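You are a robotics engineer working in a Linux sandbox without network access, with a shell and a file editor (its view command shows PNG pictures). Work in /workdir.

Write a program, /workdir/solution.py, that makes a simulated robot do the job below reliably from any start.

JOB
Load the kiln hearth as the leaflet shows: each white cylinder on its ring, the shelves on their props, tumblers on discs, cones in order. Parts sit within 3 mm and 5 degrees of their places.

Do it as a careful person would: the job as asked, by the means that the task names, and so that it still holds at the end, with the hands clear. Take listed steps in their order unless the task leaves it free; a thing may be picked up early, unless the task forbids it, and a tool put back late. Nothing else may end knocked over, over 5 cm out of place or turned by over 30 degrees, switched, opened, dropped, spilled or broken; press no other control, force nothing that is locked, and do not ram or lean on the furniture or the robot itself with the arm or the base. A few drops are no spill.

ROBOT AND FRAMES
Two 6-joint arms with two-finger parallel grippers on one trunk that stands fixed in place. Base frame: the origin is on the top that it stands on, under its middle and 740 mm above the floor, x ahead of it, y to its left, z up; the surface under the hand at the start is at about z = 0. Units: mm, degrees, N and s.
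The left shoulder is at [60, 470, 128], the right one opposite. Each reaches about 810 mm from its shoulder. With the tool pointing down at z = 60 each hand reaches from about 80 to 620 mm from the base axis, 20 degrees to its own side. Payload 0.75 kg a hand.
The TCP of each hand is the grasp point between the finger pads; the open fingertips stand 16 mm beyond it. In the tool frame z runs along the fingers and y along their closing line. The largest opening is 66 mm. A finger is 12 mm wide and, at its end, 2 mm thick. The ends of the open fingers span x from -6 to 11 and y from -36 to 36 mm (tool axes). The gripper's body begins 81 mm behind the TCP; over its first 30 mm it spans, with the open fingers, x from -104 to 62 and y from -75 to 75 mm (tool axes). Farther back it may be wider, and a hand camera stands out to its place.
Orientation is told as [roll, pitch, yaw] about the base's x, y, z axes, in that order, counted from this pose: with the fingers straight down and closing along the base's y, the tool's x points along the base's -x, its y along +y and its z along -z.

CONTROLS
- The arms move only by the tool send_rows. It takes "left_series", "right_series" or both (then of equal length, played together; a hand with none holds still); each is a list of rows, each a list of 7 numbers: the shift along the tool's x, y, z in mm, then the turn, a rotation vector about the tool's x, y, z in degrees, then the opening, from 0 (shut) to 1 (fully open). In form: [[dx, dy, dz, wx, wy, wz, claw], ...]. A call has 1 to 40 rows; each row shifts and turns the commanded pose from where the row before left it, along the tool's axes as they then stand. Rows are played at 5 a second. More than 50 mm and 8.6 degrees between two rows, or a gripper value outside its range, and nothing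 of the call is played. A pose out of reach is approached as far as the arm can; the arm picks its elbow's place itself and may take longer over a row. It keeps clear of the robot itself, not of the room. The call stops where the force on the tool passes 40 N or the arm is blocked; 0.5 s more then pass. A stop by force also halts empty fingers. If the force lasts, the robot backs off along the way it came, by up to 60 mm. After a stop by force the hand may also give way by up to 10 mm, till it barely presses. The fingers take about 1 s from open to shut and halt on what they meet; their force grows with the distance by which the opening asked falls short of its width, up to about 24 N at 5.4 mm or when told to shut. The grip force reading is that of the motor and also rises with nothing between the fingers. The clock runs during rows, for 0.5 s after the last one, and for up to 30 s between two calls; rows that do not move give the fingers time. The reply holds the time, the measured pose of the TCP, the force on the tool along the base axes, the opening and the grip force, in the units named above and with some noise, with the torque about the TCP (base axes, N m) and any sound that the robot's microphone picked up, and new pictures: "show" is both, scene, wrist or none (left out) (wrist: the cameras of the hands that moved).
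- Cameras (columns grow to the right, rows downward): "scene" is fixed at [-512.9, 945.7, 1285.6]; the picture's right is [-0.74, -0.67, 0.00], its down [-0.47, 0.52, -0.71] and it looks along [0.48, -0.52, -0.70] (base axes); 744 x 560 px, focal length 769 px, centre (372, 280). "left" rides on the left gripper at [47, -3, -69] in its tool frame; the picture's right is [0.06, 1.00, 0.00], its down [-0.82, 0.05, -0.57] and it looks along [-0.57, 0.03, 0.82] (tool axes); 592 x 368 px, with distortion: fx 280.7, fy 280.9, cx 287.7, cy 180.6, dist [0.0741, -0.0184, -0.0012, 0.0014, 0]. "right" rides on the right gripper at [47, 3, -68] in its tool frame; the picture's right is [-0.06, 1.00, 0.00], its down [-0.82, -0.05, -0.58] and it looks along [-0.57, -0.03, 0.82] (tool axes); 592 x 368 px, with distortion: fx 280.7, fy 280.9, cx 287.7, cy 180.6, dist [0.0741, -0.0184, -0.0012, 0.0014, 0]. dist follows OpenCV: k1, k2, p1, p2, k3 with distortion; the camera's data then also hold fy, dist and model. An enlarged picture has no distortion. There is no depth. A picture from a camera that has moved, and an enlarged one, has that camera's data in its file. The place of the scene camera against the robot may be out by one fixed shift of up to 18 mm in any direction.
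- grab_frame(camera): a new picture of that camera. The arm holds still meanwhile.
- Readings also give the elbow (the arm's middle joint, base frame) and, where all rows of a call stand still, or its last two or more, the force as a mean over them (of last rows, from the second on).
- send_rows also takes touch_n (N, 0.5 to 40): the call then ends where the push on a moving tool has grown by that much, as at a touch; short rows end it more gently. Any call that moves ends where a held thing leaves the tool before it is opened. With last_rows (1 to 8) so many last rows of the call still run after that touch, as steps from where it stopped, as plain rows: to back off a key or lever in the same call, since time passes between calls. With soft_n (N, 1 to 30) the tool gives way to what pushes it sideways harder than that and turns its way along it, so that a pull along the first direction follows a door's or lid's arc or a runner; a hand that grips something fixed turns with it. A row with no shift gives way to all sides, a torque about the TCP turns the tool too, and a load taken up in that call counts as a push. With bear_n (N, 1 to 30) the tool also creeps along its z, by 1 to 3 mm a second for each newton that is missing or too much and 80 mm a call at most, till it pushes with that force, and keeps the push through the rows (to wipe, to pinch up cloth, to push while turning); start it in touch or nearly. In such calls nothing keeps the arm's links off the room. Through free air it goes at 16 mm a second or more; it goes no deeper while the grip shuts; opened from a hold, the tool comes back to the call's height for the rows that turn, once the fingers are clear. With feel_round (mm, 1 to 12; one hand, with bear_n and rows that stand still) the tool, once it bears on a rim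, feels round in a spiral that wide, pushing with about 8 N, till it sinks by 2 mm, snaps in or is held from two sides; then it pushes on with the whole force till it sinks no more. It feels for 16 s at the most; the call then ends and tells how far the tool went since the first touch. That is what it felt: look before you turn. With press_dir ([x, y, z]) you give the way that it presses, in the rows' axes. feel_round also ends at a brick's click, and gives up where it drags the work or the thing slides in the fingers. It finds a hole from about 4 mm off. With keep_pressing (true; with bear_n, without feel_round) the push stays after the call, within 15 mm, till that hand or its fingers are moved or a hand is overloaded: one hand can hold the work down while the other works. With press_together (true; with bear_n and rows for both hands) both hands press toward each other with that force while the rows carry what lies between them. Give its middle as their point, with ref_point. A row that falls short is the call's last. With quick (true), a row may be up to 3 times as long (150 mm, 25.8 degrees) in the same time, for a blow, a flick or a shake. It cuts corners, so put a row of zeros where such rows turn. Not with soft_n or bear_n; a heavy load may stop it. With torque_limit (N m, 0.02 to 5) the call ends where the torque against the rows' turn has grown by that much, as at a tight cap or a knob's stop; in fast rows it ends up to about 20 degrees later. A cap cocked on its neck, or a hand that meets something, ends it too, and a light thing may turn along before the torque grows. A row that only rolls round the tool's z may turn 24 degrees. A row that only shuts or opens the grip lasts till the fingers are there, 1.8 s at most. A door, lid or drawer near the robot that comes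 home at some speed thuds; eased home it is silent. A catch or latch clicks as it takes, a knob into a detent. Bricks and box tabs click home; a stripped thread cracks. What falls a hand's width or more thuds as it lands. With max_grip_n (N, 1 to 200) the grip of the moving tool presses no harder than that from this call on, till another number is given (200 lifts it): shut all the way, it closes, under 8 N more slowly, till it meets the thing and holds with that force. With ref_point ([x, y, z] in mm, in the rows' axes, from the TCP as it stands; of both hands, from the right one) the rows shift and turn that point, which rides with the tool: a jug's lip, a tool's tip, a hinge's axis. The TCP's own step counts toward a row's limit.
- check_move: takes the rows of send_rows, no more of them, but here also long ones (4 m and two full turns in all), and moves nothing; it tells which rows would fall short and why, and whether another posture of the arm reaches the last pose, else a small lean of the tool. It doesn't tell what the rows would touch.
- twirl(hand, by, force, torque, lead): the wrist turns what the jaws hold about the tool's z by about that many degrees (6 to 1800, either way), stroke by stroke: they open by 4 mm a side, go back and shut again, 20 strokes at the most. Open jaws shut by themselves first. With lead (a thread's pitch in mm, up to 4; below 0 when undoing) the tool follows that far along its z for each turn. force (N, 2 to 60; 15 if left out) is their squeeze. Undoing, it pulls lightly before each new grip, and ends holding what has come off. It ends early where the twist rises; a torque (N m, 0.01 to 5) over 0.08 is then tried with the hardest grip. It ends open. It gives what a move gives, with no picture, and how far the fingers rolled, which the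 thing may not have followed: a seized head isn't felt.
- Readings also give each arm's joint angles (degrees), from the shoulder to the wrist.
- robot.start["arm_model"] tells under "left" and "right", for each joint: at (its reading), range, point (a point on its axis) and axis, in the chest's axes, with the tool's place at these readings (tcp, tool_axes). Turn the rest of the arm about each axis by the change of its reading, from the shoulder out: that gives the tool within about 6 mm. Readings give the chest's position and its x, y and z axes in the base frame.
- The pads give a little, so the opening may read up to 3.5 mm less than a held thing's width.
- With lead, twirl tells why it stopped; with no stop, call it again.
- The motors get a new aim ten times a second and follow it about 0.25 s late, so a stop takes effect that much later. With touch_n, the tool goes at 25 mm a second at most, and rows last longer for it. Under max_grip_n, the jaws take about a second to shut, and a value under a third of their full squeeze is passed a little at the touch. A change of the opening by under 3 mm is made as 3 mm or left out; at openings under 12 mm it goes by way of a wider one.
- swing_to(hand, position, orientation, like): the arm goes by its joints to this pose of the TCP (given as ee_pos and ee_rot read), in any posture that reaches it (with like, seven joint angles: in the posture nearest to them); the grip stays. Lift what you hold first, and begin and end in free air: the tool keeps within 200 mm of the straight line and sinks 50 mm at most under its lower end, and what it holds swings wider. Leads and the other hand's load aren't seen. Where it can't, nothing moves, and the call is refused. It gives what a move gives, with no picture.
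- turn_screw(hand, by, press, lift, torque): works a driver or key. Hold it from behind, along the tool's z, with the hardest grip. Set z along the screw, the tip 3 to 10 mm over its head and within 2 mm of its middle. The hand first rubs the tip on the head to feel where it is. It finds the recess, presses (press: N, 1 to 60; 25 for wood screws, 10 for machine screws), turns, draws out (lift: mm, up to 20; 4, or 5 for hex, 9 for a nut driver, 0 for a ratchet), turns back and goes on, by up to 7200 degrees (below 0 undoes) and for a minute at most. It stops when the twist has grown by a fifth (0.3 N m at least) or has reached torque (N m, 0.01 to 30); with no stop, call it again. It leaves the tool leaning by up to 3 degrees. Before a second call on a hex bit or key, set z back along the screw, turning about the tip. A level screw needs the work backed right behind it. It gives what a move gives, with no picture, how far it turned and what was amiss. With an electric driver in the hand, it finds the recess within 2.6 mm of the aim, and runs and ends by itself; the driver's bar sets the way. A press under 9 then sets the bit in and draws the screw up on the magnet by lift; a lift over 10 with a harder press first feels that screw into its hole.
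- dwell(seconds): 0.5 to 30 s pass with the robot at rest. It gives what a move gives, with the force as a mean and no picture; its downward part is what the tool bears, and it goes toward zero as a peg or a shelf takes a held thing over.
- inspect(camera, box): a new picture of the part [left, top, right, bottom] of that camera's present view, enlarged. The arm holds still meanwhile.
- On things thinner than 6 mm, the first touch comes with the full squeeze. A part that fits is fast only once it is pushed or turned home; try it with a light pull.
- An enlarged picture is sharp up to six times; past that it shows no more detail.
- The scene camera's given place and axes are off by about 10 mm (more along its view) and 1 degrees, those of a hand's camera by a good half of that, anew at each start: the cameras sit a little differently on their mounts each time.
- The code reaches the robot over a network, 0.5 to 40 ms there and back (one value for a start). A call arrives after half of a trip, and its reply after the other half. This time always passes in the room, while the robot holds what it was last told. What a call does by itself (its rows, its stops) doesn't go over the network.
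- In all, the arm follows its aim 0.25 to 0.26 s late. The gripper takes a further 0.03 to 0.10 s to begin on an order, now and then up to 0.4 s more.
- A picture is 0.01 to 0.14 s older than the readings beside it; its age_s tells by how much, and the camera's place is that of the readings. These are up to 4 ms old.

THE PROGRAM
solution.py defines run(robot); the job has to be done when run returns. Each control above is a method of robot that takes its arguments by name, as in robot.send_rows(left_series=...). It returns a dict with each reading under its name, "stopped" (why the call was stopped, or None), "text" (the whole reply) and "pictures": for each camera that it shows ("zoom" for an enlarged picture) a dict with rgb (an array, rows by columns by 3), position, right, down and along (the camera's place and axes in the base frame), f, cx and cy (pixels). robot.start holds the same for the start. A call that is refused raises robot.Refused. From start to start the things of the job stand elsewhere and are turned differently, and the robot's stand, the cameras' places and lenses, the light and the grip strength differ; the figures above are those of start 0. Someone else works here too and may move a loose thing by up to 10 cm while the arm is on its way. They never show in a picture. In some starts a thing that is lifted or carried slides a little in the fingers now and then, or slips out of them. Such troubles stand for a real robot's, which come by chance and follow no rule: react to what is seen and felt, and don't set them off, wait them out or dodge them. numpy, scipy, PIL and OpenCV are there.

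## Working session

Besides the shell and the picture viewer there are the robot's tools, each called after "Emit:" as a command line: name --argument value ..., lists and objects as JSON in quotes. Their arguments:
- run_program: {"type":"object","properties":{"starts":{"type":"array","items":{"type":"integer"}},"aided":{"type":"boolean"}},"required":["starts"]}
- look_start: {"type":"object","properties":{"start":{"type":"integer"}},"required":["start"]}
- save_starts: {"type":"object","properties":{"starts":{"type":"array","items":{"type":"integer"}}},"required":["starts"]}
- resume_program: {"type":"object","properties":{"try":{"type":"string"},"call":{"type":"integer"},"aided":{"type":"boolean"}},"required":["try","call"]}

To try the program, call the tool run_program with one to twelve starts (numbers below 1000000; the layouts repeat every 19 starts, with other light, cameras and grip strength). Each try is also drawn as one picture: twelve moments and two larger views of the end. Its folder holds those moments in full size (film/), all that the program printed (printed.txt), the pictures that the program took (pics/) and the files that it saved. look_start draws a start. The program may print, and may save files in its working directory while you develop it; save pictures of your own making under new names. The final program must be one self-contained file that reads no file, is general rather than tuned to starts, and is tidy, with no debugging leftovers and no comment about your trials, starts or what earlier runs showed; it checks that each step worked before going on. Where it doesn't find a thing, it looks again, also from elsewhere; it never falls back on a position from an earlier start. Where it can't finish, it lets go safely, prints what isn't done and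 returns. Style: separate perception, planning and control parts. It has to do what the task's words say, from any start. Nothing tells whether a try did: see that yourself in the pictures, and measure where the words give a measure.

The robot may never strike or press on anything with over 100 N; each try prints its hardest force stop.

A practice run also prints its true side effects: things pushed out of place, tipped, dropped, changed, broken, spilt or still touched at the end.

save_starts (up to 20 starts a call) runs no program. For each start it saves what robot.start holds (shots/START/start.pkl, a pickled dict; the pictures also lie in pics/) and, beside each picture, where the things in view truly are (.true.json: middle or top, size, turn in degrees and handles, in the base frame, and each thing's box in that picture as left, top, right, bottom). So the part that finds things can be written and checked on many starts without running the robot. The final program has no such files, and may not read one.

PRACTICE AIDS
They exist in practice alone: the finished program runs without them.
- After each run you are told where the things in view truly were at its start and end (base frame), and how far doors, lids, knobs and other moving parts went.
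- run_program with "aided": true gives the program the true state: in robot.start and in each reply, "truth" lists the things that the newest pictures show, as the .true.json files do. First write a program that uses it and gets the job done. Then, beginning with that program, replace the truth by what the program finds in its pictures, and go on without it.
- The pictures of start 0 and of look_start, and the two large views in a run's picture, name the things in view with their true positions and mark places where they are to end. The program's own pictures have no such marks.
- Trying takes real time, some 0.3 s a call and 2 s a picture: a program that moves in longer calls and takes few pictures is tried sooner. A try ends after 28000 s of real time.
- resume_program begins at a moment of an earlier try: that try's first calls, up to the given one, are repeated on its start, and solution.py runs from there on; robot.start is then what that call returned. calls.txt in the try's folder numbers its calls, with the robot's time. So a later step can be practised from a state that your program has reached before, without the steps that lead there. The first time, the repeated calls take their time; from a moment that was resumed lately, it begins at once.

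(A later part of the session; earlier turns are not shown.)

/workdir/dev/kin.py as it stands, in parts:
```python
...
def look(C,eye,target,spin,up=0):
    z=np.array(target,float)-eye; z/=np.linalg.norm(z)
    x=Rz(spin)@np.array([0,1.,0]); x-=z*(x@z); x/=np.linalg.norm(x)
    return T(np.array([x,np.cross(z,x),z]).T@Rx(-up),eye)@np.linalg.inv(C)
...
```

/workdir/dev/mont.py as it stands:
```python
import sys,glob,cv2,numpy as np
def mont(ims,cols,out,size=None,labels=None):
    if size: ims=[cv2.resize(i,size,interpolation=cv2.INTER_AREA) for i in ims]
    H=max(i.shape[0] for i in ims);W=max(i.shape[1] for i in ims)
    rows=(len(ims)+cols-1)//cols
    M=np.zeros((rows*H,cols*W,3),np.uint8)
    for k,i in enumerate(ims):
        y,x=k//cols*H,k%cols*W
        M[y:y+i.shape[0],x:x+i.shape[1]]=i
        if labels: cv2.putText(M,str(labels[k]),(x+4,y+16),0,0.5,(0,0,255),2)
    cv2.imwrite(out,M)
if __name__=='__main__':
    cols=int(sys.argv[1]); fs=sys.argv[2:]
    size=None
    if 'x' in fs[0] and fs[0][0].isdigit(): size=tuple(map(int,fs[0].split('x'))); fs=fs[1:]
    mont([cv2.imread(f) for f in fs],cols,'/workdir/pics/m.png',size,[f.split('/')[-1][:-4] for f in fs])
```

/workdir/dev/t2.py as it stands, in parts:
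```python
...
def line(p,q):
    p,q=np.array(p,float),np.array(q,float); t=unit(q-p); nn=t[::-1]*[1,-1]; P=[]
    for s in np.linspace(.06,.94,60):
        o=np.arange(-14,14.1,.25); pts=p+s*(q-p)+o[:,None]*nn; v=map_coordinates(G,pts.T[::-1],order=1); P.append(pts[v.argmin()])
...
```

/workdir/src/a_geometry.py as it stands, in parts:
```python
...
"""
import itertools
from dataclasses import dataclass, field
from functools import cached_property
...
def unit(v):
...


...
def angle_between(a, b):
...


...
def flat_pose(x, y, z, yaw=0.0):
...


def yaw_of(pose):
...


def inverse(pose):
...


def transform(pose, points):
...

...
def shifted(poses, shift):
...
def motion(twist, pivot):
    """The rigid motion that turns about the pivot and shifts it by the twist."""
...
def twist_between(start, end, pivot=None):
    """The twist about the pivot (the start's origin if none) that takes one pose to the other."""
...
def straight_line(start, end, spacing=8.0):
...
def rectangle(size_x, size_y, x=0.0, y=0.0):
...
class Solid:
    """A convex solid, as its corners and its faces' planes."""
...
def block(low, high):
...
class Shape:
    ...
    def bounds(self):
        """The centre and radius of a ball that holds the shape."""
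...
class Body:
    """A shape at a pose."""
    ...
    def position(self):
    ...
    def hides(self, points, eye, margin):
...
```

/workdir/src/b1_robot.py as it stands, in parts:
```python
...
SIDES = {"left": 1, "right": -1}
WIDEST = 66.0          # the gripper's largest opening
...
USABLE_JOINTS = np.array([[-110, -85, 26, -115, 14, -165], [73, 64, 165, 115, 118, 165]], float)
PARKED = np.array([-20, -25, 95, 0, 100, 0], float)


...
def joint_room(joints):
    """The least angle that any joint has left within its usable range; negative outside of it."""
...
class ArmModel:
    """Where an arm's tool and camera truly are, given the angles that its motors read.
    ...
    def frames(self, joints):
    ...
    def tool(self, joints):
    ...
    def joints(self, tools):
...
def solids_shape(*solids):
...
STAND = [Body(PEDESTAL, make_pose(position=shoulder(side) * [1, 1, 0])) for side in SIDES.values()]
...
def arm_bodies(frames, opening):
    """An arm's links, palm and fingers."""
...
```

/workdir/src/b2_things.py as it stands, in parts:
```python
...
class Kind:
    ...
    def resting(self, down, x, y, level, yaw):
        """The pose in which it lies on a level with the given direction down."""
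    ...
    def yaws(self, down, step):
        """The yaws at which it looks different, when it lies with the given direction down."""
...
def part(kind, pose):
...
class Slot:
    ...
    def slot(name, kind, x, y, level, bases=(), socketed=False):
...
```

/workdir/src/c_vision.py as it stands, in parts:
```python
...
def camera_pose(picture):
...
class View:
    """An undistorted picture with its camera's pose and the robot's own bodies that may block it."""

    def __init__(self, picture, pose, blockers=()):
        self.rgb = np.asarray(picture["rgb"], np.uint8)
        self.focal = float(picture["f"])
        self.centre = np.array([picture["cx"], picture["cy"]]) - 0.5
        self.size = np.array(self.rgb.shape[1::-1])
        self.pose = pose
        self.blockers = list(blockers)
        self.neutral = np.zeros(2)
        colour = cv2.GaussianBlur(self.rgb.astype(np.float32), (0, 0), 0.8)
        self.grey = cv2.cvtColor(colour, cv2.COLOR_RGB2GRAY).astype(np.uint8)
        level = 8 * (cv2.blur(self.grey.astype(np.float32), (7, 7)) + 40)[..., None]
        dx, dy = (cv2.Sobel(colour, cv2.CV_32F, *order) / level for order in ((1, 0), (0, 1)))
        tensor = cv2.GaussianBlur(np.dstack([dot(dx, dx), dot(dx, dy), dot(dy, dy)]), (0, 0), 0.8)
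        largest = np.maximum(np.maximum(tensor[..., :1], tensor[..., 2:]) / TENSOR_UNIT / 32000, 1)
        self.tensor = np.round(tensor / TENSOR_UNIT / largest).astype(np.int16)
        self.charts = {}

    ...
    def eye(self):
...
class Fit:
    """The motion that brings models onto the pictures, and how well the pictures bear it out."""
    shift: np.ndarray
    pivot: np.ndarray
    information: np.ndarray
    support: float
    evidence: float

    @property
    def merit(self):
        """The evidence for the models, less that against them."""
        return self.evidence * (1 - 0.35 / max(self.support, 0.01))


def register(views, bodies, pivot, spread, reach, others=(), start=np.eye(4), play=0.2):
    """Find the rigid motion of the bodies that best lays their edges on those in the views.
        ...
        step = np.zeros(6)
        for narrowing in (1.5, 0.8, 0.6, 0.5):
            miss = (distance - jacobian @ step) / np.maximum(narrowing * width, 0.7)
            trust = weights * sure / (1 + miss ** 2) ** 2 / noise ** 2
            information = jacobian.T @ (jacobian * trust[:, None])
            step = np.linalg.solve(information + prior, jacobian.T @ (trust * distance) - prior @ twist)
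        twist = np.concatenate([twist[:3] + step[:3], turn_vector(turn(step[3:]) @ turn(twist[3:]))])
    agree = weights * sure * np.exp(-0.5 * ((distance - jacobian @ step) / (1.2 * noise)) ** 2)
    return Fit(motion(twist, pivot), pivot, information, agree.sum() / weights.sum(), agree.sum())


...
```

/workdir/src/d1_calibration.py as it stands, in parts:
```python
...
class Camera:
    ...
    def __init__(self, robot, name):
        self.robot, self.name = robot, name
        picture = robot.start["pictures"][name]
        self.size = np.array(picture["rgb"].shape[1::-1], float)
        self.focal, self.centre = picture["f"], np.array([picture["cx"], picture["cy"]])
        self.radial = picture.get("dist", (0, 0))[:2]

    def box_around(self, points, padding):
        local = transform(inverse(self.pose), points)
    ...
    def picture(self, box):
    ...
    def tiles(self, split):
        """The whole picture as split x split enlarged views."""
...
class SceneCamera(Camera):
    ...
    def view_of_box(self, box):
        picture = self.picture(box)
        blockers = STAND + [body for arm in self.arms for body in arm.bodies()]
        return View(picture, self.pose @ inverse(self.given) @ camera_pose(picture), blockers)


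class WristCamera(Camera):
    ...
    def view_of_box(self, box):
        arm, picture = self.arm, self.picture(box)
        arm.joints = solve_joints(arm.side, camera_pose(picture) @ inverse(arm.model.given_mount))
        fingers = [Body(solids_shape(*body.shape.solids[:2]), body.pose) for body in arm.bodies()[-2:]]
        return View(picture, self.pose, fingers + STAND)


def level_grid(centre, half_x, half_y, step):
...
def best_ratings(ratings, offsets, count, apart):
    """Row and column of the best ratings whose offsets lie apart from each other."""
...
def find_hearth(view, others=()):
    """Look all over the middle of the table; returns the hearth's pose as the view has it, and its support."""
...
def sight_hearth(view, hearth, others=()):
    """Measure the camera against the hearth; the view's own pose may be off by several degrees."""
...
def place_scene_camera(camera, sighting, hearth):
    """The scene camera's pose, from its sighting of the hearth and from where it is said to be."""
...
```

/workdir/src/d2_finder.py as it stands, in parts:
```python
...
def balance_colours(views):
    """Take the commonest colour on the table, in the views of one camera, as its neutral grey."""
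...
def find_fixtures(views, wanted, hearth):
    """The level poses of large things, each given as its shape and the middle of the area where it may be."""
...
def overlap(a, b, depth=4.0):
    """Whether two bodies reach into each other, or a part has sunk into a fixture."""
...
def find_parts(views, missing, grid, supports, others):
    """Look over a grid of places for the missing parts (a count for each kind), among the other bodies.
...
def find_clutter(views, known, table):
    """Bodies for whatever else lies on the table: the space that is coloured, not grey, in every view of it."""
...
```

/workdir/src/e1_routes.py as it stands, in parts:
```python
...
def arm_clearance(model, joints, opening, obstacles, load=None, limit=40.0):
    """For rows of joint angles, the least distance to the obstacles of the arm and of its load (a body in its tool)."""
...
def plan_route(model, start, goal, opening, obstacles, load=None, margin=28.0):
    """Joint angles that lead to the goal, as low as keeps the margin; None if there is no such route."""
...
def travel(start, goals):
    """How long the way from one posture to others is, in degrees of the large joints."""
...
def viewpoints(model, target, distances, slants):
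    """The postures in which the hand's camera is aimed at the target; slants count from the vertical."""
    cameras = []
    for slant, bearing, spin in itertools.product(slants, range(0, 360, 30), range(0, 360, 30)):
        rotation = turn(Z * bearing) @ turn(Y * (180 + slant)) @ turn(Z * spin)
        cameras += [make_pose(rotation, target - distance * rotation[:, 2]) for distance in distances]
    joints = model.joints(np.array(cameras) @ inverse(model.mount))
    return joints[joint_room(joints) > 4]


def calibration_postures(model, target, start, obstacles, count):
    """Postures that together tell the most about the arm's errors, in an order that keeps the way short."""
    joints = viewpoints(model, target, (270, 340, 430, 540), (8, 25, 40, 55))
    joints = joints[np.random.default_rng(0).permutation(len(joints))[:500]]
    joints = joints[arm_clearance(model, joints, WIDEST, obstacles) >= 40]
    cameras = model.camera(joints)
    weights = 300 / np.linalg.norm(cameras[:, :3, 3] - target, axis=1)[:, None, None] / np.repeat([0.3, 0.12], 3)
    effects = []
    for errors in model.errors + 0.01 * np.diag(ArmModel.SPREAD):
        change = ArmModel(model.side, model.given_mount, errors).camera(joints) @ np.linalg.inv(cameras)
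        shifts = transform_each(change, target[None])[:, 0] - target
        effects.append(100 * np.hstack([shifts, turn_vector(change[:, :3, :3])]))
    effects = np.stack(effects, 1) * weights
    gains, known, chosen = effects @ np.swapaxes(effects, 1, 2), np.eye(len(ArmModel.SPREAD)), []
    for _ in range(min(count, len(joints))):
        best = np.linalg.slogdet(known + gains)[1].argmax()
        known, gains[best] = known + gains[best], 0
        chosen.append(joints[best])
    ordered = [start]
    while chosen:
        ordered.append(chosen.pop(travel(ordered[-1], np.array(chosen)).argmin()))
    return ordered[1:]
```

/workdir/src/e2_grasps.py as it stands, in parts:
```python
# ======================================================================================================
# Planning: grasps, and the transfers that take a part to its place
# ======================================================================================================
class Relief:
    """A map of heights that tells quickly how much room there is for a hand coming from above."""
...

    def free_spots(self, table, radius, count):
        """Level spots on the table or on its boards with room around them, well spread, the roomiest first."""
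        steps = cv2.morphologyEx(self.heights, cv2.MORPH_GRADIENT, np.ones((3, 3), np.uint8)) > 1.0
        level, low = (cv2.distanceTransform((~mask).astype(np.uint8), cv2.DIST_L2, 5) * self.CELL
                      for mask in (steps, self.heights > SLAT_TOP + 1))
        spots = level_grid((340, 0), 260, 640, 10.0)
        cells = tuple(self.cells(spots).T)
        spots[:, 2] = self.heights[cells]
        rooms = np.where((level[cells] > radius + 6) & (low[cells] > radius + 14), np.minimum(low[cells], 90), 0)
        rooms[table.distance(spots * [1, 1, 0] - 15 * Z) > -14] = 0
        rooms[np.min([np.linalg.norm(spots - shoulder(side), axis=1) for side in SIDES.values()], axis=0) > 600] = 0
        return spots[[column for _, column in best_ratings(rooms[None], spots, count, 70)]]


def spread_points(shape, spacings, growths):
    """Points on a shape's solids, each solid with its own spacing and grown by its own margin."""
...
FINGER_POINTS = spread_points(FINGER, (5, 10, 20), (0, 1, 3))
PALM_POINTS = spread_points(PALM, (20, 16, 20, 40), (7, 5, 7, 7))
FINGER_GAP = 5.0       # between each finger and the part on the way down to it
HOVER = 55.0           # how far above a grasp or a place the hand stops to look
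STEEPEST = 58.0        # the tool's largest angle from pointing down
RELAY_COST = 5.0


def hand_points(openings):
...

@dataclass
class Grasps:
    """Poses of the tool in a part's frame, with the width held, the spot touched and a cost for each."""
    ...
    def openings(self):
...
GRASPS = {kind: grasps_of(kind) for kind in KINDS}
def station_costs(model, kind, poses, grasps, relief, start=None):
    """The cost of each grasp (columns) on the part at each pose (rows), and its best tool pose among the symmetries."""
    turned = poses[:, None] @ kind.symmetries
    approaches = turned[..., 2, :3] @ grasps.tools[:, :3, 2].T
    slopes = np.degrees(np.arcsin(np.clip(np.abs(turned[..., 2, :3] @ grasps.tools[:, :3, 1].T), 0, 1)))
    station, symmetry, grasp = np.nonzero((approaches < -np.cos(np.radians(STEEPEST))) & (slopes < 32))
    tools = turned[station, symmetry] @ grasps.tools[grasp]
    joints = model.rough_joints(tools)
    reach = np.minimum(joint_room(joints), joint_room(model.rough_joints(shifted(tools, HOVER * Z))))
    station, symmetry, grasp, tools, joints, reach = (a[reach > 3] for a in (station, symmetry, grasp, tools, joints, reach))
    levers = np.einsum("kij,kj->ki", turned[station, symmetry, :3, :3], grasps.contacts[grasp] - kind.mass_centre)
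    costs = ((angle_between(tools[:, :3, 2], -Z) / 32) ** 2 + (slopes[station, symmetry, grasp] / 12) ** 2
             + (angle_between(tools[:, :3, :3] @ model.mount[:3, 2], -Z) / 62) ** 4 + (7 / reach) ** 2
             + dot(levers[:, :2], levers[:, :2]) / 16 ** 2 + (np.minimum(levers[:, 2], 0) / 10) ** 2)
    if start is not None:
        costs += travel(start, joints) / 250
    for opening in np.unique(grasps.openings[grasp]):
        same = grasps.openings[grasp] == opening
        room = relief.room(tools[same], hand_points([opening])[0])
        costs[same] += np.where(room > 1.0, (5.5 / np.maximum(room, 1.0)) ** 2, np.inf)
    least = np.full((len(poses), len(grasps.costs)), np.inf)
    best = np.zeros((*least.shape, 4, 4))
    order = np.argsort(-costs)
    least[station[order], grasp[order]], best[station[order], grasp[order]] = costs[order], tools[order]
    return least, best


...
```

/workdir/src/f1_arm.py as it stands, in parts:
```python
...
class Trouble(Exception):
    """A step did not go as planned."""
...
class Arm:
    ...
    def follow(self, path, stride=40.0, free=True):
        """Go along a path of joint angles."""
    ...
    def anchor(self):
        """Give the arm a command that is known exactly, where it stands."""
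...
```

```bash
cd /workdir
python3 - <<'E'
import re
p='src/b1_robot.py'; s=open(p).read()
s=s.replace("PARKED = np.array([-20, -25, 95, 0, 100, 0], float)\n",
"PARKS = np.array([[waist, lean, bend, 0, 105, 0] for lean, bend in ((-45, 115), (-25, 95)) for waist in (0, 20, -20, 40)], float)\n")
open(p,'w').write(s)
p='src/d1_calibration.py'; s=open(p).read()
s=s.replace('''        self.radial = picture.get("dist", (0, 0))[:2]
''','''        self.radial = picture.get("dist", (0, 0))[:2]
        self.neutral = np.zeros(2)
''')
s=s.replace("camera_pose(picture), blockers)","camera_pose(picture), blockers, self.neutral)")
s=s.replace("return View(picture, self.pose, fingers + STAND)","return View(picture, self.pose, fingers + STAND, self.neutral)")
open(p,'w').write(s)
p='src/c_vision.py'; s=open(p).read()
s=s.replace("def __init__(self, picture, pose, blockers=()):","def __init__(self, picture, pose, blockers=(), neutral=(0.0, 0.0)):")
s=s.replace("        self.neutral = np.zeros(2)\n","        self.neutral = np.array(neutral)\n")
s=s.replace('''    support: float
    evidence: float

    @property
    def merit''','''    evidence: float   # the weight of the edge samples that were found in the pictures
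    expected: float   # the weight of those that should show

    @property
    def support(self):
        return self.evidence / max(self.expected, 1e-6)

    @property
    def merit''')
s=s.replace("return self.evidence * (1 - 0.35 / max(self.support, 0.01))","return self.evidence - 0.35 * self.expected")
s=s.replace("agree.sum() / weights.sum(), agree.sum())","agree.sum(), weights.sum())")
open(p,'w').write(s)
E
cat > src/d3_tracking.py <<'E'


# ======================================================================================================
# Perception: what is known of the table, and keeping it up to date
# ======================================================================================================

UNSURVEYED = Body(solids_shape(block((-100, -900, 0), (900, 900, 110)), block((500, -350, 0), (900, 350, 330)),
                               block((660, -900, 0), (900, 900, 1200)), block((-600, 582, 0), (900, 900, 1200)),
                               block((-600, -900, 0), (900, -582, 1200))), np.eye(4))


def nearest_symmetry(kind, pose, other):
    """Of the poses that look the same as the first, the one that is turned least from the other."""
    poses = pose @ kind.symmetries
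    best = poses[np.einsum("kij,ij->k", poses[:, :3, :3], other[:3, :3]).argmax()]
    return best if kind.turns else best @ flat_pose(0, 0, 0, yaw_of(inverse(best) @ other))


def misplacement(thing, target):
    """How far a part is from a pose: in mm and in degrees."""
    twist = twist_between(nearest_symmetry(thing.kind, target, thing.pose), thing.pose)
    return np.linalg.norm(twist[:3]), np.linalg.norm(twist[3:])


class World:
    """The fixtures, the parts whose places are known, and which of those are loaded."""

    def __init__(self):
        self.hearth = self.table = None
        self.boards, self.fixtures = [], [UNSURVEYED]
        self.parts, self.loaded = [], {}

    def bodies(self, *without):
        things = [*STAND, *self.fixtures, *self.boards, self.hearth, *self.parts]
        return [body for body in things if body is not None and body not in without]

    @property
    def load(self):
        return [self.hearth, *self.loaded.values()]

    @property
    def loose(self):
        return [thing for thing in self.parts if thing not in self.loaded.values()]

    @property
    def supports(self):
        return [*self.boards, *(body for body in self.load if body.shape in (HEARTH, SHELF.shape))]

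    @property
    def missing(self):
        counts = {kind: count - sum(thing.kind is kind for thing in self.parts) for kind, count in COUNTS.items()}
        return {kind: count for kind, count in counts.items() if count}

    def target(self, slot):
        """The pose for a slot's part; a cone follows its socket."""
        if slot.socketed and slot.bases:
            base = slot.bases[0]
            return self.loaded[base].pose @ inverse(base.pose) @ slot.pose
        return self.hearth.pose @ slot.pose

    def unload(self, thing):
        self.loaded = {slot: other for slot, other in self.loaded.items() if other is not thing}

    def forget(self, thing):
        self.unload(thing)
        self.parts.remove(thing)


def tool_spread(tool, spread):
    """The covariance of a twist whose standard deviations are given along a tool's axes."""
    axes = np.kron(np.eye(2), tool[:3, :3])
    return axes @ np.diag(np.square(spread)) @ axes.T


def fit_held(views, thing, tool, others, play):
    """Fit a part that is in the fingers: it may have slid between them or swung about their closing line."""
    pivot = transform(tool, Z * 9.0)

    def fit_from(slide, swing, reach):
        start = motion(np.concatenate([tool[:3, :3] @ slide, tool[:3, 1] * swing]), pivot)
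        moved = Body(thing.shape, start @ thing.pose)
        fit = register(views, [moved], pivot, tool_spread(tool, (3, 1, 3, 2, 6, 4)), reach, others, play=play)
        fit.shift = fit.shift @ start
        return fit

    best = fit_from(np.zeros(3), 0, 4.0)
    slides = [np.zeros(3), 8 * Z, 16 * Z, 8 * X, -8 * X]
    for swings in ((0,), (12, -12), (25, -25), (45, -45), (70, -70)):
        if best.support < 0.72:
            best = max(best, *(fit_from(slide, swing, 6.0) for slide in slides for swing in swings), key=lambda f: f.merit)
    return best
E
cat > src/g1_cell.py <<'E'


# ======================================================================================================
# Control: both arms among the things on the table
# ======================================================================================================

class Cell:
    def __init__(self, robot):
        self.world = World()
        self.arms = [Arm(robot, hand) for hand in SIDES]
        self.cameras = {arm: WristCamera(robot, arm) for arm in self.arms}
        self.scene = SceneCamera(robot, self.arms)

    def obstacles(self, arm, *without):
        others = [body for other in self.arms if other is not arm for body in other.bodies()]
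        return [GROUND, *self.world.bodies(*without), *others]

    def go(self, arm, goal, held=None):
        """Take an arm, and the part that it holds, round everything known to a posture."""
        load = held and Body(held.shape, inverse(arm.tool) @ held.pose)
        opening = max(arm.opening, arm.asked_opening)
        route = plan_route(arm.model, arm.joints, goal, opening, self.obstacles(arm, held), load)
        if route is None:
            raise Trouble(f"the {arm.hand} arm has no free way")
        try:
            arm.follow(route, 28.0 if held else 42.0)
        finally:
            if held:
                held.pose = arm.tool @ load.pose

    def park(self, arm):
        """Fold an arm away, where it hides the least from the scene camera."""
        middle = WORKTOP[0] if self.world.hearth is None else self.world.hearth.position[:2]
        posture = parking_posture(arm.model, self.obstacles(arm), self.scene.pose[:3, 3], middle)
        if travel(arm.joints, posture) > 8:
            self.go(arm, posture)

    def make_way(self, arm):
        for other in self.arms:
            if other is not arm and travel(other.joints, PARKS).min() > 8:
                self.park(other)
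E
cat > src/g2_survey.py <<'E'


# ======================================================================================================
# Control: moving the cameras to calibrate them and to find the things
# ======================================================================================================

SURVEY_ROUNDS = [[(200, 480), (200, 250), (500, 250), (520, 480)],
                 [(330, 600), (90, 330), (130, 100), (370, 60), (350, 350), (620, 330), (620, 600)],
                 [(180, 560), (60, 220), (240, 150), (260, 400), (440, 200), (450, 450), (650, 450)]]


class Surveyor:
    def __init__(self, cell):
        self.cell, self.world = cell, cell.world
        self.random = np.random.default_rng(0)

    def sight_from_scene(self):
        """Find the hearth with the scene camera; while the arms hide it, they are parked in other ways."""
        cell = self.cell
        for posture in [None, *PARKS]:
            for arm in cell.arms:
                with contextlib.suppress(Trouble):
                    cell.park(arm) if posture is None else cell.go(arm, posture)
            pose, support = find_hearth(cell.scene.tiles(1)[0])
            hearth = Body(HEARTH, pose)
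            sighting = support > 0.3 and sight_hearth(cell.scene.view(hearth.corners, 1.3), hearth)
            if sighting:
                return flat_pose(*pose[:2, 3], 0, yaw_of(pose)), sighting
        raise Trouble("the hearth was not found")

    def sight_from_arm(self, arm, sightings):
        """Look at the hearth from many postures, and refine the arms' models with each look."""
        cell, hearth, seen = self.cell, self.world.hearth, sightings[arm]
        for count in (10, 6, 6):
            target = hearth.position + Z * HEARTH_TOP
            for posture in calibration_postures(arm.model, target, arm.joints, cell.obstacles(arm), count, self.random):
                with contextlib.suppress(Trouble):
                    cell.go(arm, posture)
                sighting = sight_hearth(cell.cameras[arm].view(hearth.corners, 1.1 if len(seen) > 2 else 1.7), hearth)
                if sighting:
                    sighting.joints = arm.joints
                    seen.append(sighting)
                    models, hearth.pose = calibrate([a.model for a in sightings], list(sightings.values()), hearth.pose)
                    for each, model in zip(sightings, models):
                        each.model = model
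            log(arm.hand, "sightings", len(seen), np.array([np.linalg.norm(twist_between(arm.model.camera(s.joints), hearth.pose @ s.camera, hearth.position)[:3]) for s in seen]))  # dev
            if len(seen) >= 8:
                return cell.park(arm)
        raise Trouble(f"the {arm.hand} hand's camera does not see the hearth")

    def calibrate(self):
        """Calibrate the arms and the cameras on the hearth; anew if the hearth was moved meanwhile."""
        cell = self.cell
        for arm in cell.arms:
            arm.anchor()
        pose, sighting = self.sight_from_scene()
        for _ in range(3):
            self.world.hearth, before = Body(HEARTH, pose), sighting
            sightings = {arm: [] for arm in cell.arms}
            with contextlib.suppress(Trouble):
                for arm in cell.arms:
                    self.sight_from_arm(arm, sightings)
            pose, sighting = self.sight_from_scene()
            moved = twist_between(inverse(before.camera), inverse(sighting.camera))
            log("hearth in scene moved", moved)  # dev
            if min(map(len, sightings.values())) >= 8 and np.linalg.norm(moved[:2]) < 2 and np.linalg.norm(moved[3:]) < 1:
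                cell.scene.pose = place_scene_camera(cell.scene, sighting, self.world.hearth)
                return
        raise Trouble("the cameras could not be calibrated")

    def look_from_above(self, arm, target, distance, shuffle):
        """Views of a spot from a near posture; or, with some shuffle (degrees), from one that is less near."""
        cell = self.cell
        postures = viewpoints(arm.model, target, (distance,), (10, 25, 35))
        ways = travel(arm.joints, postures) + self.random.uniform(0, shuffle, len(postures))
        postures = postures[np.argsort(ways)[:80]]
        postures = postures[arm_clearance(arm.model, postures, WIDEST, cell.obstacles(arm)) >= 40]
        cell.make_way(arm)
        for posture in postures[:20:7]:
            with contextlib.suppress(Trouble):
                arm.asked_opening = WIDEST
                cell.go(arm, posture)
                return cell.cameras[arm].tiles(2)
        return []

    def scene_views(self, centres, half):
        box = block((-half, -half, 0), (half, half, 70)).corners
        return [self.cell.scene.view(box + [x, y, 0], 1.0) for x, y in centres]

    def survey_views(self, spots, shuffle):
        """For each camera, views of the whole worktop."""
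        cell, views = self.cell, {}
        for arm in cell.arms:
            views[cell.cameras[arm]] = [view for x, y in spots
                                        for view in self.look_from_above(arm, np.array([x, y * arm.side, 20.0]), 380, shuffle)]
            cell.park(arm)
        views[cell.scene] = self.scene_views(itertools.product((140, 370, 600), np.arange(-2, 3) * 250), 120)
        return views

    def find_missing(self, views, grid):
        world = self.world
        found = find_parts(views, world.missing, grid, world.supports, world.bodies())
        for c in found: log(f"  found {c.part.kind.name} {c.part.position} tilt {angle_between(c.part.pose[:3, 2], Z):.0f} sup {c.fit.support:.2f} col {c.colour:.2f}")  # dev
        world.parts += [candidate.part for candidate in found]

    def survey(self):
        """Find the table, the fixtures, the parts and whatever else lies about."""
        world, by_camera = self.world, self.survey_views(SURVEY_ROUNDS[0], 0)
        for camera, views in by_camera.items():
            camera.neutral = balance_colours(views)
        views = sum(by_camera.values(), [])
        wanted = [(BOARDS[1], 280 * Y), (BOARDS[-1], -280 * Y), (LEAFLET, 160 * X), (TABLETOP, -20 * X)]
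        found = find_fixtures(views, [(shape, world.hearth.position + offset) for shape, offset in wanted], world.hearth)
        log("fixtures", *[f"{b.position[:2]} {yaw_of(b.pose):.1f} {f.support:.2f};" for b, f in found], "hearth", world.hearth.position)  # dev
        *world.boards, leaflet, world.table = [body for body, _ in found]
        world.fixtures = [leaflet]
        self.find_missing(views, level_grid(*WORKTOP, GRID))
        world.fixtures += [*find_clutter(views, world.bodies(), world.table), Body(WALLS, world.table.pose)]

    def search(self, near):
        """Look for the missing parts round a spot, from two sides."""
        cell = self.cell
        arm = min(cell.arms, key=lambda each: np.linalg.norm(each.tool[:3, 3] - near))
        views = [view for shuffle in (0, 150) for view in self.look_from_above(arm, near * [1, 1, 0] + 30 * Z, 340, shuffle)]
        cell.park(arm)
        views += self.scene_views(rectangle(160, 160, *near[:2]), 90)
        self.find_missing(views, level_grid(near[:2], 170, 170, GRID))

    def search_everywhere(self, turn_number):
        spots = SURVEY_ROUNDS[(turn_number + 1) % len(SURVEY_ROUNDS)]
        self.find_missing(sum(self.survey_views(spots, 60 * turn_number).values(), []), level_grid(*WORKTOP, GRID))
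E
python3 - <<'E'
p='/workdir/src/e1_routes.py'; s=open(p).read()
s=s.replace('''    return joints[joint_room(joints) > 4]


def calibration_postures(model, target, start, obstacles, count):''','''    return joints[(joint_room(joints) > 6) & (np.abs(joints[:, 3]) < 80)]


def parking_posture(model, obstacles, eye, middle):
    """The folded posture that hides the least of the worktop, and above all of its middle, from an eye."""
    watched = [(level_grid(middle, 130, 170, 25) + height * Z, 4) for height in (40, 200)] + [(level_grid(*WORKTOP, 40), 1)]
    costs = 3 * np.maximum(40 - arm_clearance(model, PARKS, WIDEST, obstacles), 0) + np.arange(len(PARKS))
    for index, posture in enumerate(PARKS):
        bodies = arm_bodies(model.frames(posture), WIDEST)
        for points, weight in watched:
            costs[index] += 100 * weight * np.any([body.hides(points, eye, 5.0) for body in bodies], axis=0).mean()
    return PARKS[costs.argmin()]


def calibration_postures(model, target, start, obstacles, count, random):''')
s=s.replace("joints[np.random.default_rng(0).permutation(len(joints))[:500]]","joints[random.permutation(len(joints))[:500]]")
open(p,'w').write(s)
p='/workdir/src/a_geometry.py'; s=open(p).read()
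s=s.replace("import itertools\nfrom dataclasses import dataclass, field","import contextlib\nimport itertools\nfrom dataclasses import dataclass")
open(p,'w').write(s)
E
grep -n "Fit(" src/*.py
```

```text
src/c_vision.py:197:            return Fit(start, pivot, np.zeros((6, 6)), 0.0, 0.0)
src/c_vision.py:211:    return Fit(motion(twist, pivot), pivot, information, agree.sum(), weights.sum())
```

```bash
cd /workdir && python3 - <<'E'
p='/workdir/src/e2_grasps.py'; s=open(p).read()
# free spots prefer the way between a part and the hearth
s=s.replace('''    def free_spots(self, table, radius, count):
        """Level spots on the table or on its boards with room around them, well spread, the roomiest first."""''',
'''    def free_spots(self, table, radius, near, count):
        """Level spots on the table or on its boards, well spread: roomy ones that are not far from some points."""''')
s=s.replace('''        return spots[[column for _, column in best_ratings(rooms[None], spots, count, 70)]]''',
'''        rooms /= 1 + np.linalg.norm(spots[:, None] - near, axis=2).mean(1) / 500
        return spots[[column for _, column in best_ratings(rooms[None], spots, count, 60)]]''')
s=s.replace('''PALM_POINTS = spread_points(PALM, (20, 16, 20, 40), (7, 5, 7, 7))
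''','''PALM_POINTS = spread_points(PALM, (20, 16, 20, 40), (7, 5, 7, 7))
LINK_POINTS = {index: spread_points(LINKS[index], (60, 60), (12, 12)) for index in (2, 3, 4)}
''')
s=s.replace('''    for opening in np.unique(grasps.openings[grasp]):
        same = grasps.openings[grasp] == opening
        room = relief.room(tools[same], hand_points([opening])[0])
        costs[same] += np.where(room > 1.0, (5.5 / np.maximum(room, 1.0)) ** 2, np.inf)
''','''    rooms = np.zeros(len(costs))
    for opening in np.unique(grasps.openings[grasp]):
        same = grasps.openings[grasp] == opening
        rooms[same] = relief.room(tools[same], hand_points([opening])[0])
    roomy = rooms > TIGHTEST
    frames = model.frames(joints[roomy])
    for index, points in LINK_POINTS.items():
        rooms[roomy] = np.minimum(rooms[roomy], relief.room(frames[:, index], points))
    costs += np.where(rooms > TIGHTEST, (5.5 / np.maximum(rooms, TIGHTEST)) ** 2, np.inf)
''')
s=s.replace('''RELAY_COST = 5.0
''','''TIGHTEST = 1.0         # the least room between the hand and other things
RELAY_COST = 5.0
''')
i=s.index('@dataclass\nclass Transfer')
s=s[:i].rstrip()+'\n'
s=s.replace("# Planning: grasps, and the transfers that take a part to its place","# Planning: grasps, and the room that they need")
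open(p,'w').write(s)
E
cat > src/e3_transfers.py <<'E'


# ======================================================================================================
# Planning: the transfers that take a part to its place
# ======================================================================================================

@dataclass
class Transfer:
    """One hand takes a part with one grasp and sets it down at a goal; the cost includes what must follow."""
    thing: Part
    arm: object
    grasp: Grasps
    tool: np.ndarray
    goal: np.ndarray
    final: bool
    cost: float


def way_out(tool):
    """The direction nearest to up in which open fingers slide off a part."""
    return unit(Z - tool[:3, 1] * tool[2, 1])


def lookout(model, tool, opening, obstacles):
    """A pose back from a grasp, from which the hand's camera sees the part and the way down to it is free."""
    hover = shifted(tool, HOVER * way_out(tool))
    for distance, share in itertools.product((110, 80, 140, 55), (0, 0.35, 0.7, 1)):
        pose = shifted(tool, distance * unit((1 - share) * way_out(tool) - share * tool[:3, 2]))
        _, row, depth = transform(inverse(pose @ model.mount), transform(tool, 20 * Z))
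        joints = model.joints(straight_line(pose, hover, 15.0))
        if abs(row) < 0.5 * depth and joint_room(joints).min() > 1:
            gaps = arm_clearance(model, joints, opening, obstacles, limit=16)
            if gaps.min() >= gaps[-1] - 1:
                return pose
    return hover


def relay_poses(kind, relief, table, near, downs):
    """Poses in which a part can be set down on free spots."""
    poses = []
    for down in downs:
        rest = kind.resting(down, 0, 0, 0, 0)
        radius = np.linalg.norm(transform(rest, kind.shape.corners)[:, :2], axis=1).max()
        poses += [kind.resting(down, *spot, yaw) for spot in relief.free_spots(table, radius, near, 16 // len(downs))
                  for yaw in kind.yaws(down, 30)]
    return np.array(poses).reshape(-1, 4, 4)


def plan_placing(arm, thing, width, goals, relief):
    """The best of the goals, turned as suits the hand, for a part as it lies in the fingers; None if none will do."""
    grip = inverse(thing.pose) @ arm.tool
    grasp = Grasps(grip[None], np.array([width]), transform(grip, 9 * Z)[None], np.zeros(1))
    costs, tools = station_costs(arm.model, thing.kind, goals, grasp, relief, arm.joints)
    return tools[costs.argmin(), 0] @ inverse(grip) if costs.min(initial=np.inf) < np.inf else None


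class Planner:
    """Chooses the next transfer, and shuns those that have failed."""

    def __init__(self, world, arms):
        self.world, self.arms = world, arms
        self.failures = []

    def penalties(self, kind):
        """For each arm and grasp, a cost that grows with the failures of grasps like it."""
        grasps = GRASPS[kind]
        costs = np.zeros((len(self.arms), len(grasps.costs)))
        for failed in (transfer for transfer in self.failures if transfer.thing.kind is kind):
            angles = angle_between(grasps.tools[:, :3, 2], failed.grasp.tools[:3, 2])
            alike = np.exp(-(angles / 15) ** 2) * (np.abs(grasps.widths - failed.grasp.widths) < 1)
            costs += np.outer([3.0 if arm is failed.arm else 1.0 for arm in self.arms], alike)
        return costs

    def transfer(self, thing, target, ignored=()):
        """The first transfer of the best way that brings a part to the target; with none, to any free spot.

        A way is one transfer, or leads over one or two free spots where the part is taken anew.
        """
        kind, grasps, relief = thing.kind, GRASPS[thing.kind], Relief(self.world.bodies(thing, *ignored))
        everything = np.ones((len(self.arms), len(grasps.costs)), bool)
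        handling = grasps.costs + self.penalties(kind)

        def costs_at(poses, wanted):
            costs = np.full((len(poses), *wanted.shape), np.inf)
            for index, arm in enumerate(self.arms):
                costs[:, index, wanted[index]] = station_costs(arm.model, kind, poses, grasps[wanted[index]], relief)[0]
            return costs

        def cheapest(totals, goals, final):
            goal, arm, grasp = np.unravel_index(totals.argmin(), totals.shape)
            return Transfer(thing, self.arms[arm], grasps[grasp], tools[arm, grasp], goals[goal], final, totals.min())

        starts = [station_costs(arm.model, kind, thing.pose[None], grasps, relief, arm.joints) for arm in self.arms]
        picks, tools = (np.concatenate(column) for column in zip(*starts))
        picks, ends = picks + handling, [thing.pose] if target is None else [thing.pose, target]
        places = np.full(picks.shape, np.inf) if target is None else costs_at(target[None], everything)[0]
        best = cheapest((picks + places)[None], [target], True)
        least = picks.min() + (0 if target is None else (places + handling).min() + RELAY_COST)
        for downs in ([-Z], kind.rests[:2]):
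            if least == np.inf or best.cost < least + (1.5 if len(downs) == 1 else 15):
                break
            relays = relay_poses(kind, relief, self.world.table, np.array(ends)[:, :3, 3], downs)
            if len(relays):
                wanted = (picks < picks.min() + 8) | (places < places.min() + 5) if len(downs) == 1 else everything
                stations = costs_at(relays, wanted)
                onward = np.linalg.norm(relays[:, None, :3, 3] - np.array(ends)[:, :3, 3], axis=2).sum(1) / 500
                if target is not None:
                    last = (stations + places + handling).min((1, 2)) + RELAY_COST
                    arrivals = (stations + last[:, None, None]).min(0)
                    onward += np.minimum(last, (stations + arrivals + handling).min((1, 2)) + RELAY_COST)
                best = min(best, cheapest(picks + stations + onward[:, None, None], relays, False), key=lambda t: t.cost)
        return best

    def with_clearing(self, transfer, target, kept=()):
        """The transfer, or one that takes a neighbour out of its way if that is worth it."""
        thing = transfer.thing
        spots = np.array([thing.position] if target is None else [thing.position, target[:3, 3]])
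        gaps = {other: other.distance(spots).min() - thing.shape.bounds[1]
                for other in self.world.loose if other is not thing and other not in kept}
        near = sorted((other for other in gaps if gaps[other] < 70), key=gaps.get)
        if transfer.cost < 12 or not near or self.transfer(thing, target, near).cost + 9 >= transfer.cost:
            return transfer
        costs = {other: self.transfer(thing, target, [other]).cost for other in near[:4]}
        for other in sorted(costs, key=costs.get):
            clearing = self.transfer(other, None)
            if not kept:
                clearing = self.with_clearing(clearing, None, [thing])
            if clearing.cost < np.inf and (transfer.cost == np.inf or clearing.cost + costs[other] < transfer.cost):
                return clearing
        return transfer

    def next_transfer(self, slot):
        """The transfer that brings a slot nearer to being loaded."""
        target = self.world.target(slot)
        in_the_way = [thing for thing in self.world.loose if overlap(part(slot.kind, shifted(target, 2 * Z)), thing, -3.0)]
        for thing in in_the_way:
            if thing.kind is not slot.kind or len(in_the_way) > 1:
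                return self.with_clearing(self.transfer(thing, None), None)
        things = in_the_way or [thing for thing in self.world.loose if thing.kind is slot.kind]
        transfers = sorted((self.transfer(thing, target) for thing in things), key=lambda transfer: transfer.cost)
        for transfer in transfers:
            transfer = self.with_clearing(transfer, target)
            if transfer.cost < np.inf:
                return transfer
        raise Trouble(f"no grasp was found for the {slot.name}")
E
cat > dev/p1.py <<'E'
from lib import *
from types import SimpleNamespace as NS
KN={k.name:k for k in KINDS}
def world_of(s):
    F=pickle.load(open(f'/workdir/data/found{s}.pkl','rb')); S=pickle.load(open(f'/workdir/data/s{s}.pkl','rb'))
    w=World(); w.parts=[part(KN[n],p) for n,p in F['parts']]; fx=[Body(sh,p) for sh,p in zip((BOARDS[1],BOARDS[-1],LEAFLET),F['fix'])]
    w.hearth=Body(HEARTH,F['hearth']); w.table=Body(TABLETOP,F['table']); w.boards=fx[:2]
    w.fixtures=[fx[2],Body(WALLS,w.table.pose)]+[Body(solids_shape(Solid(c)),np.eye(4)) for c in F['clutter']]
    arms=[NS(model=ArmModel(m.side,m.given_mount,m.errors),joints=PARKS[0],hand='LR'[i]) for i,m in enumerate(S['models'])]
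    return w,arms
if __name__=='__main__':
  for s in map(int,sys.argv[1:]):
    w,arms=world_of(s); pl=Planner(w,arms); out=[]; t=time.time()
    for slot in PLAN:
        for k in range(6):
            try: tr=pl.next_transfer(slot)
            except Trouble:
                out.append(f'**{slot.name} NONE**'); p=[p for p in w.loose if p.kind is slot.kind][0]; p.pose=w.target(slot); w.loaded[slot]=p; break
            txt=f'{tr.arm.hand}{angle_between(tr.tool[:3,2],-Z):.0f}/{tr.cost:.0f}'
            if not tr.final or tr.cost>12: out.append(f'{slot.name}:{"" if tr.thing.kind is slot.kind else "["+tr.thing.kind.name+"]"}{txt}'+('' if tr.final else f'->{tr.goal[:3,3].astype(int).tolist()}'))
            tr.thing.pose=tr.goal
            if tr.final: w.loaded[slot]=tr.thing; break
    print(s,f'{time.time()-t:.0f}s',w.hearth.position[:2].astype(int),'; '.join(out),flush=True)
E
cd dev && cat >> lib.py <<'E'
def log(*a): pass
E
(python3 p1.py 0 1 2 3 4 5 6 7 > /tmp/a.txt 2>&1 & python3 p1.py 8 9 11 12 13 14 15 16 > /tmp/b.txt 2>&1; wait); cat /tmp/a.txt /tmp/b.txt
```

```text
0 6s [371  50] front left prop:L0/17->[270, 350, 22]
1 5s [ 292 -113] rear right prop:L10/10->[210, 90, 46]; front right prop:L20/11->[210, 90, 46]; right disc:R30/13; yellow cone:R40/29->[340, -460, 39]
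2 2s [368  36] plaque:R20/14->[340, -200, 16]
3 2s [364 -68] plaque:R20/35->[430, -300, 16]
4 2s [358 -75] 
5 7s [350  26] narrow cylinder:R10/19->[160, -250, 18]; front left prop:L8/17->[150, 230, 13]; **plaque NONE**; **purple cone NONE**
6 3s [368  45] right disc:R19/16
7 2s [368 -70] **front shelf NONE**
8 2s [354  35] right disc:R20/13; plaque:R1/11->[320, -310, 16]
9 3s [354 -54] 
11 4s [357 -83] front right prop:L10/12->[250, 140, 46]
12 2s [352  10] **plaque NONE**; yellow cone:R10/96->[250, -210, 12]; yellow cone:R40/37
13 4s [374 -69] front right prop:L11/12->[260, 140, 46]; rear shelf:L41/13
14 2s [369  34] plaque:R4/11->[280, -200, 16]
15 2s [337  43] front left prop:L20/16; purple cone:R10/9->[440, -170, 39]
16 2s [377  40] 
```

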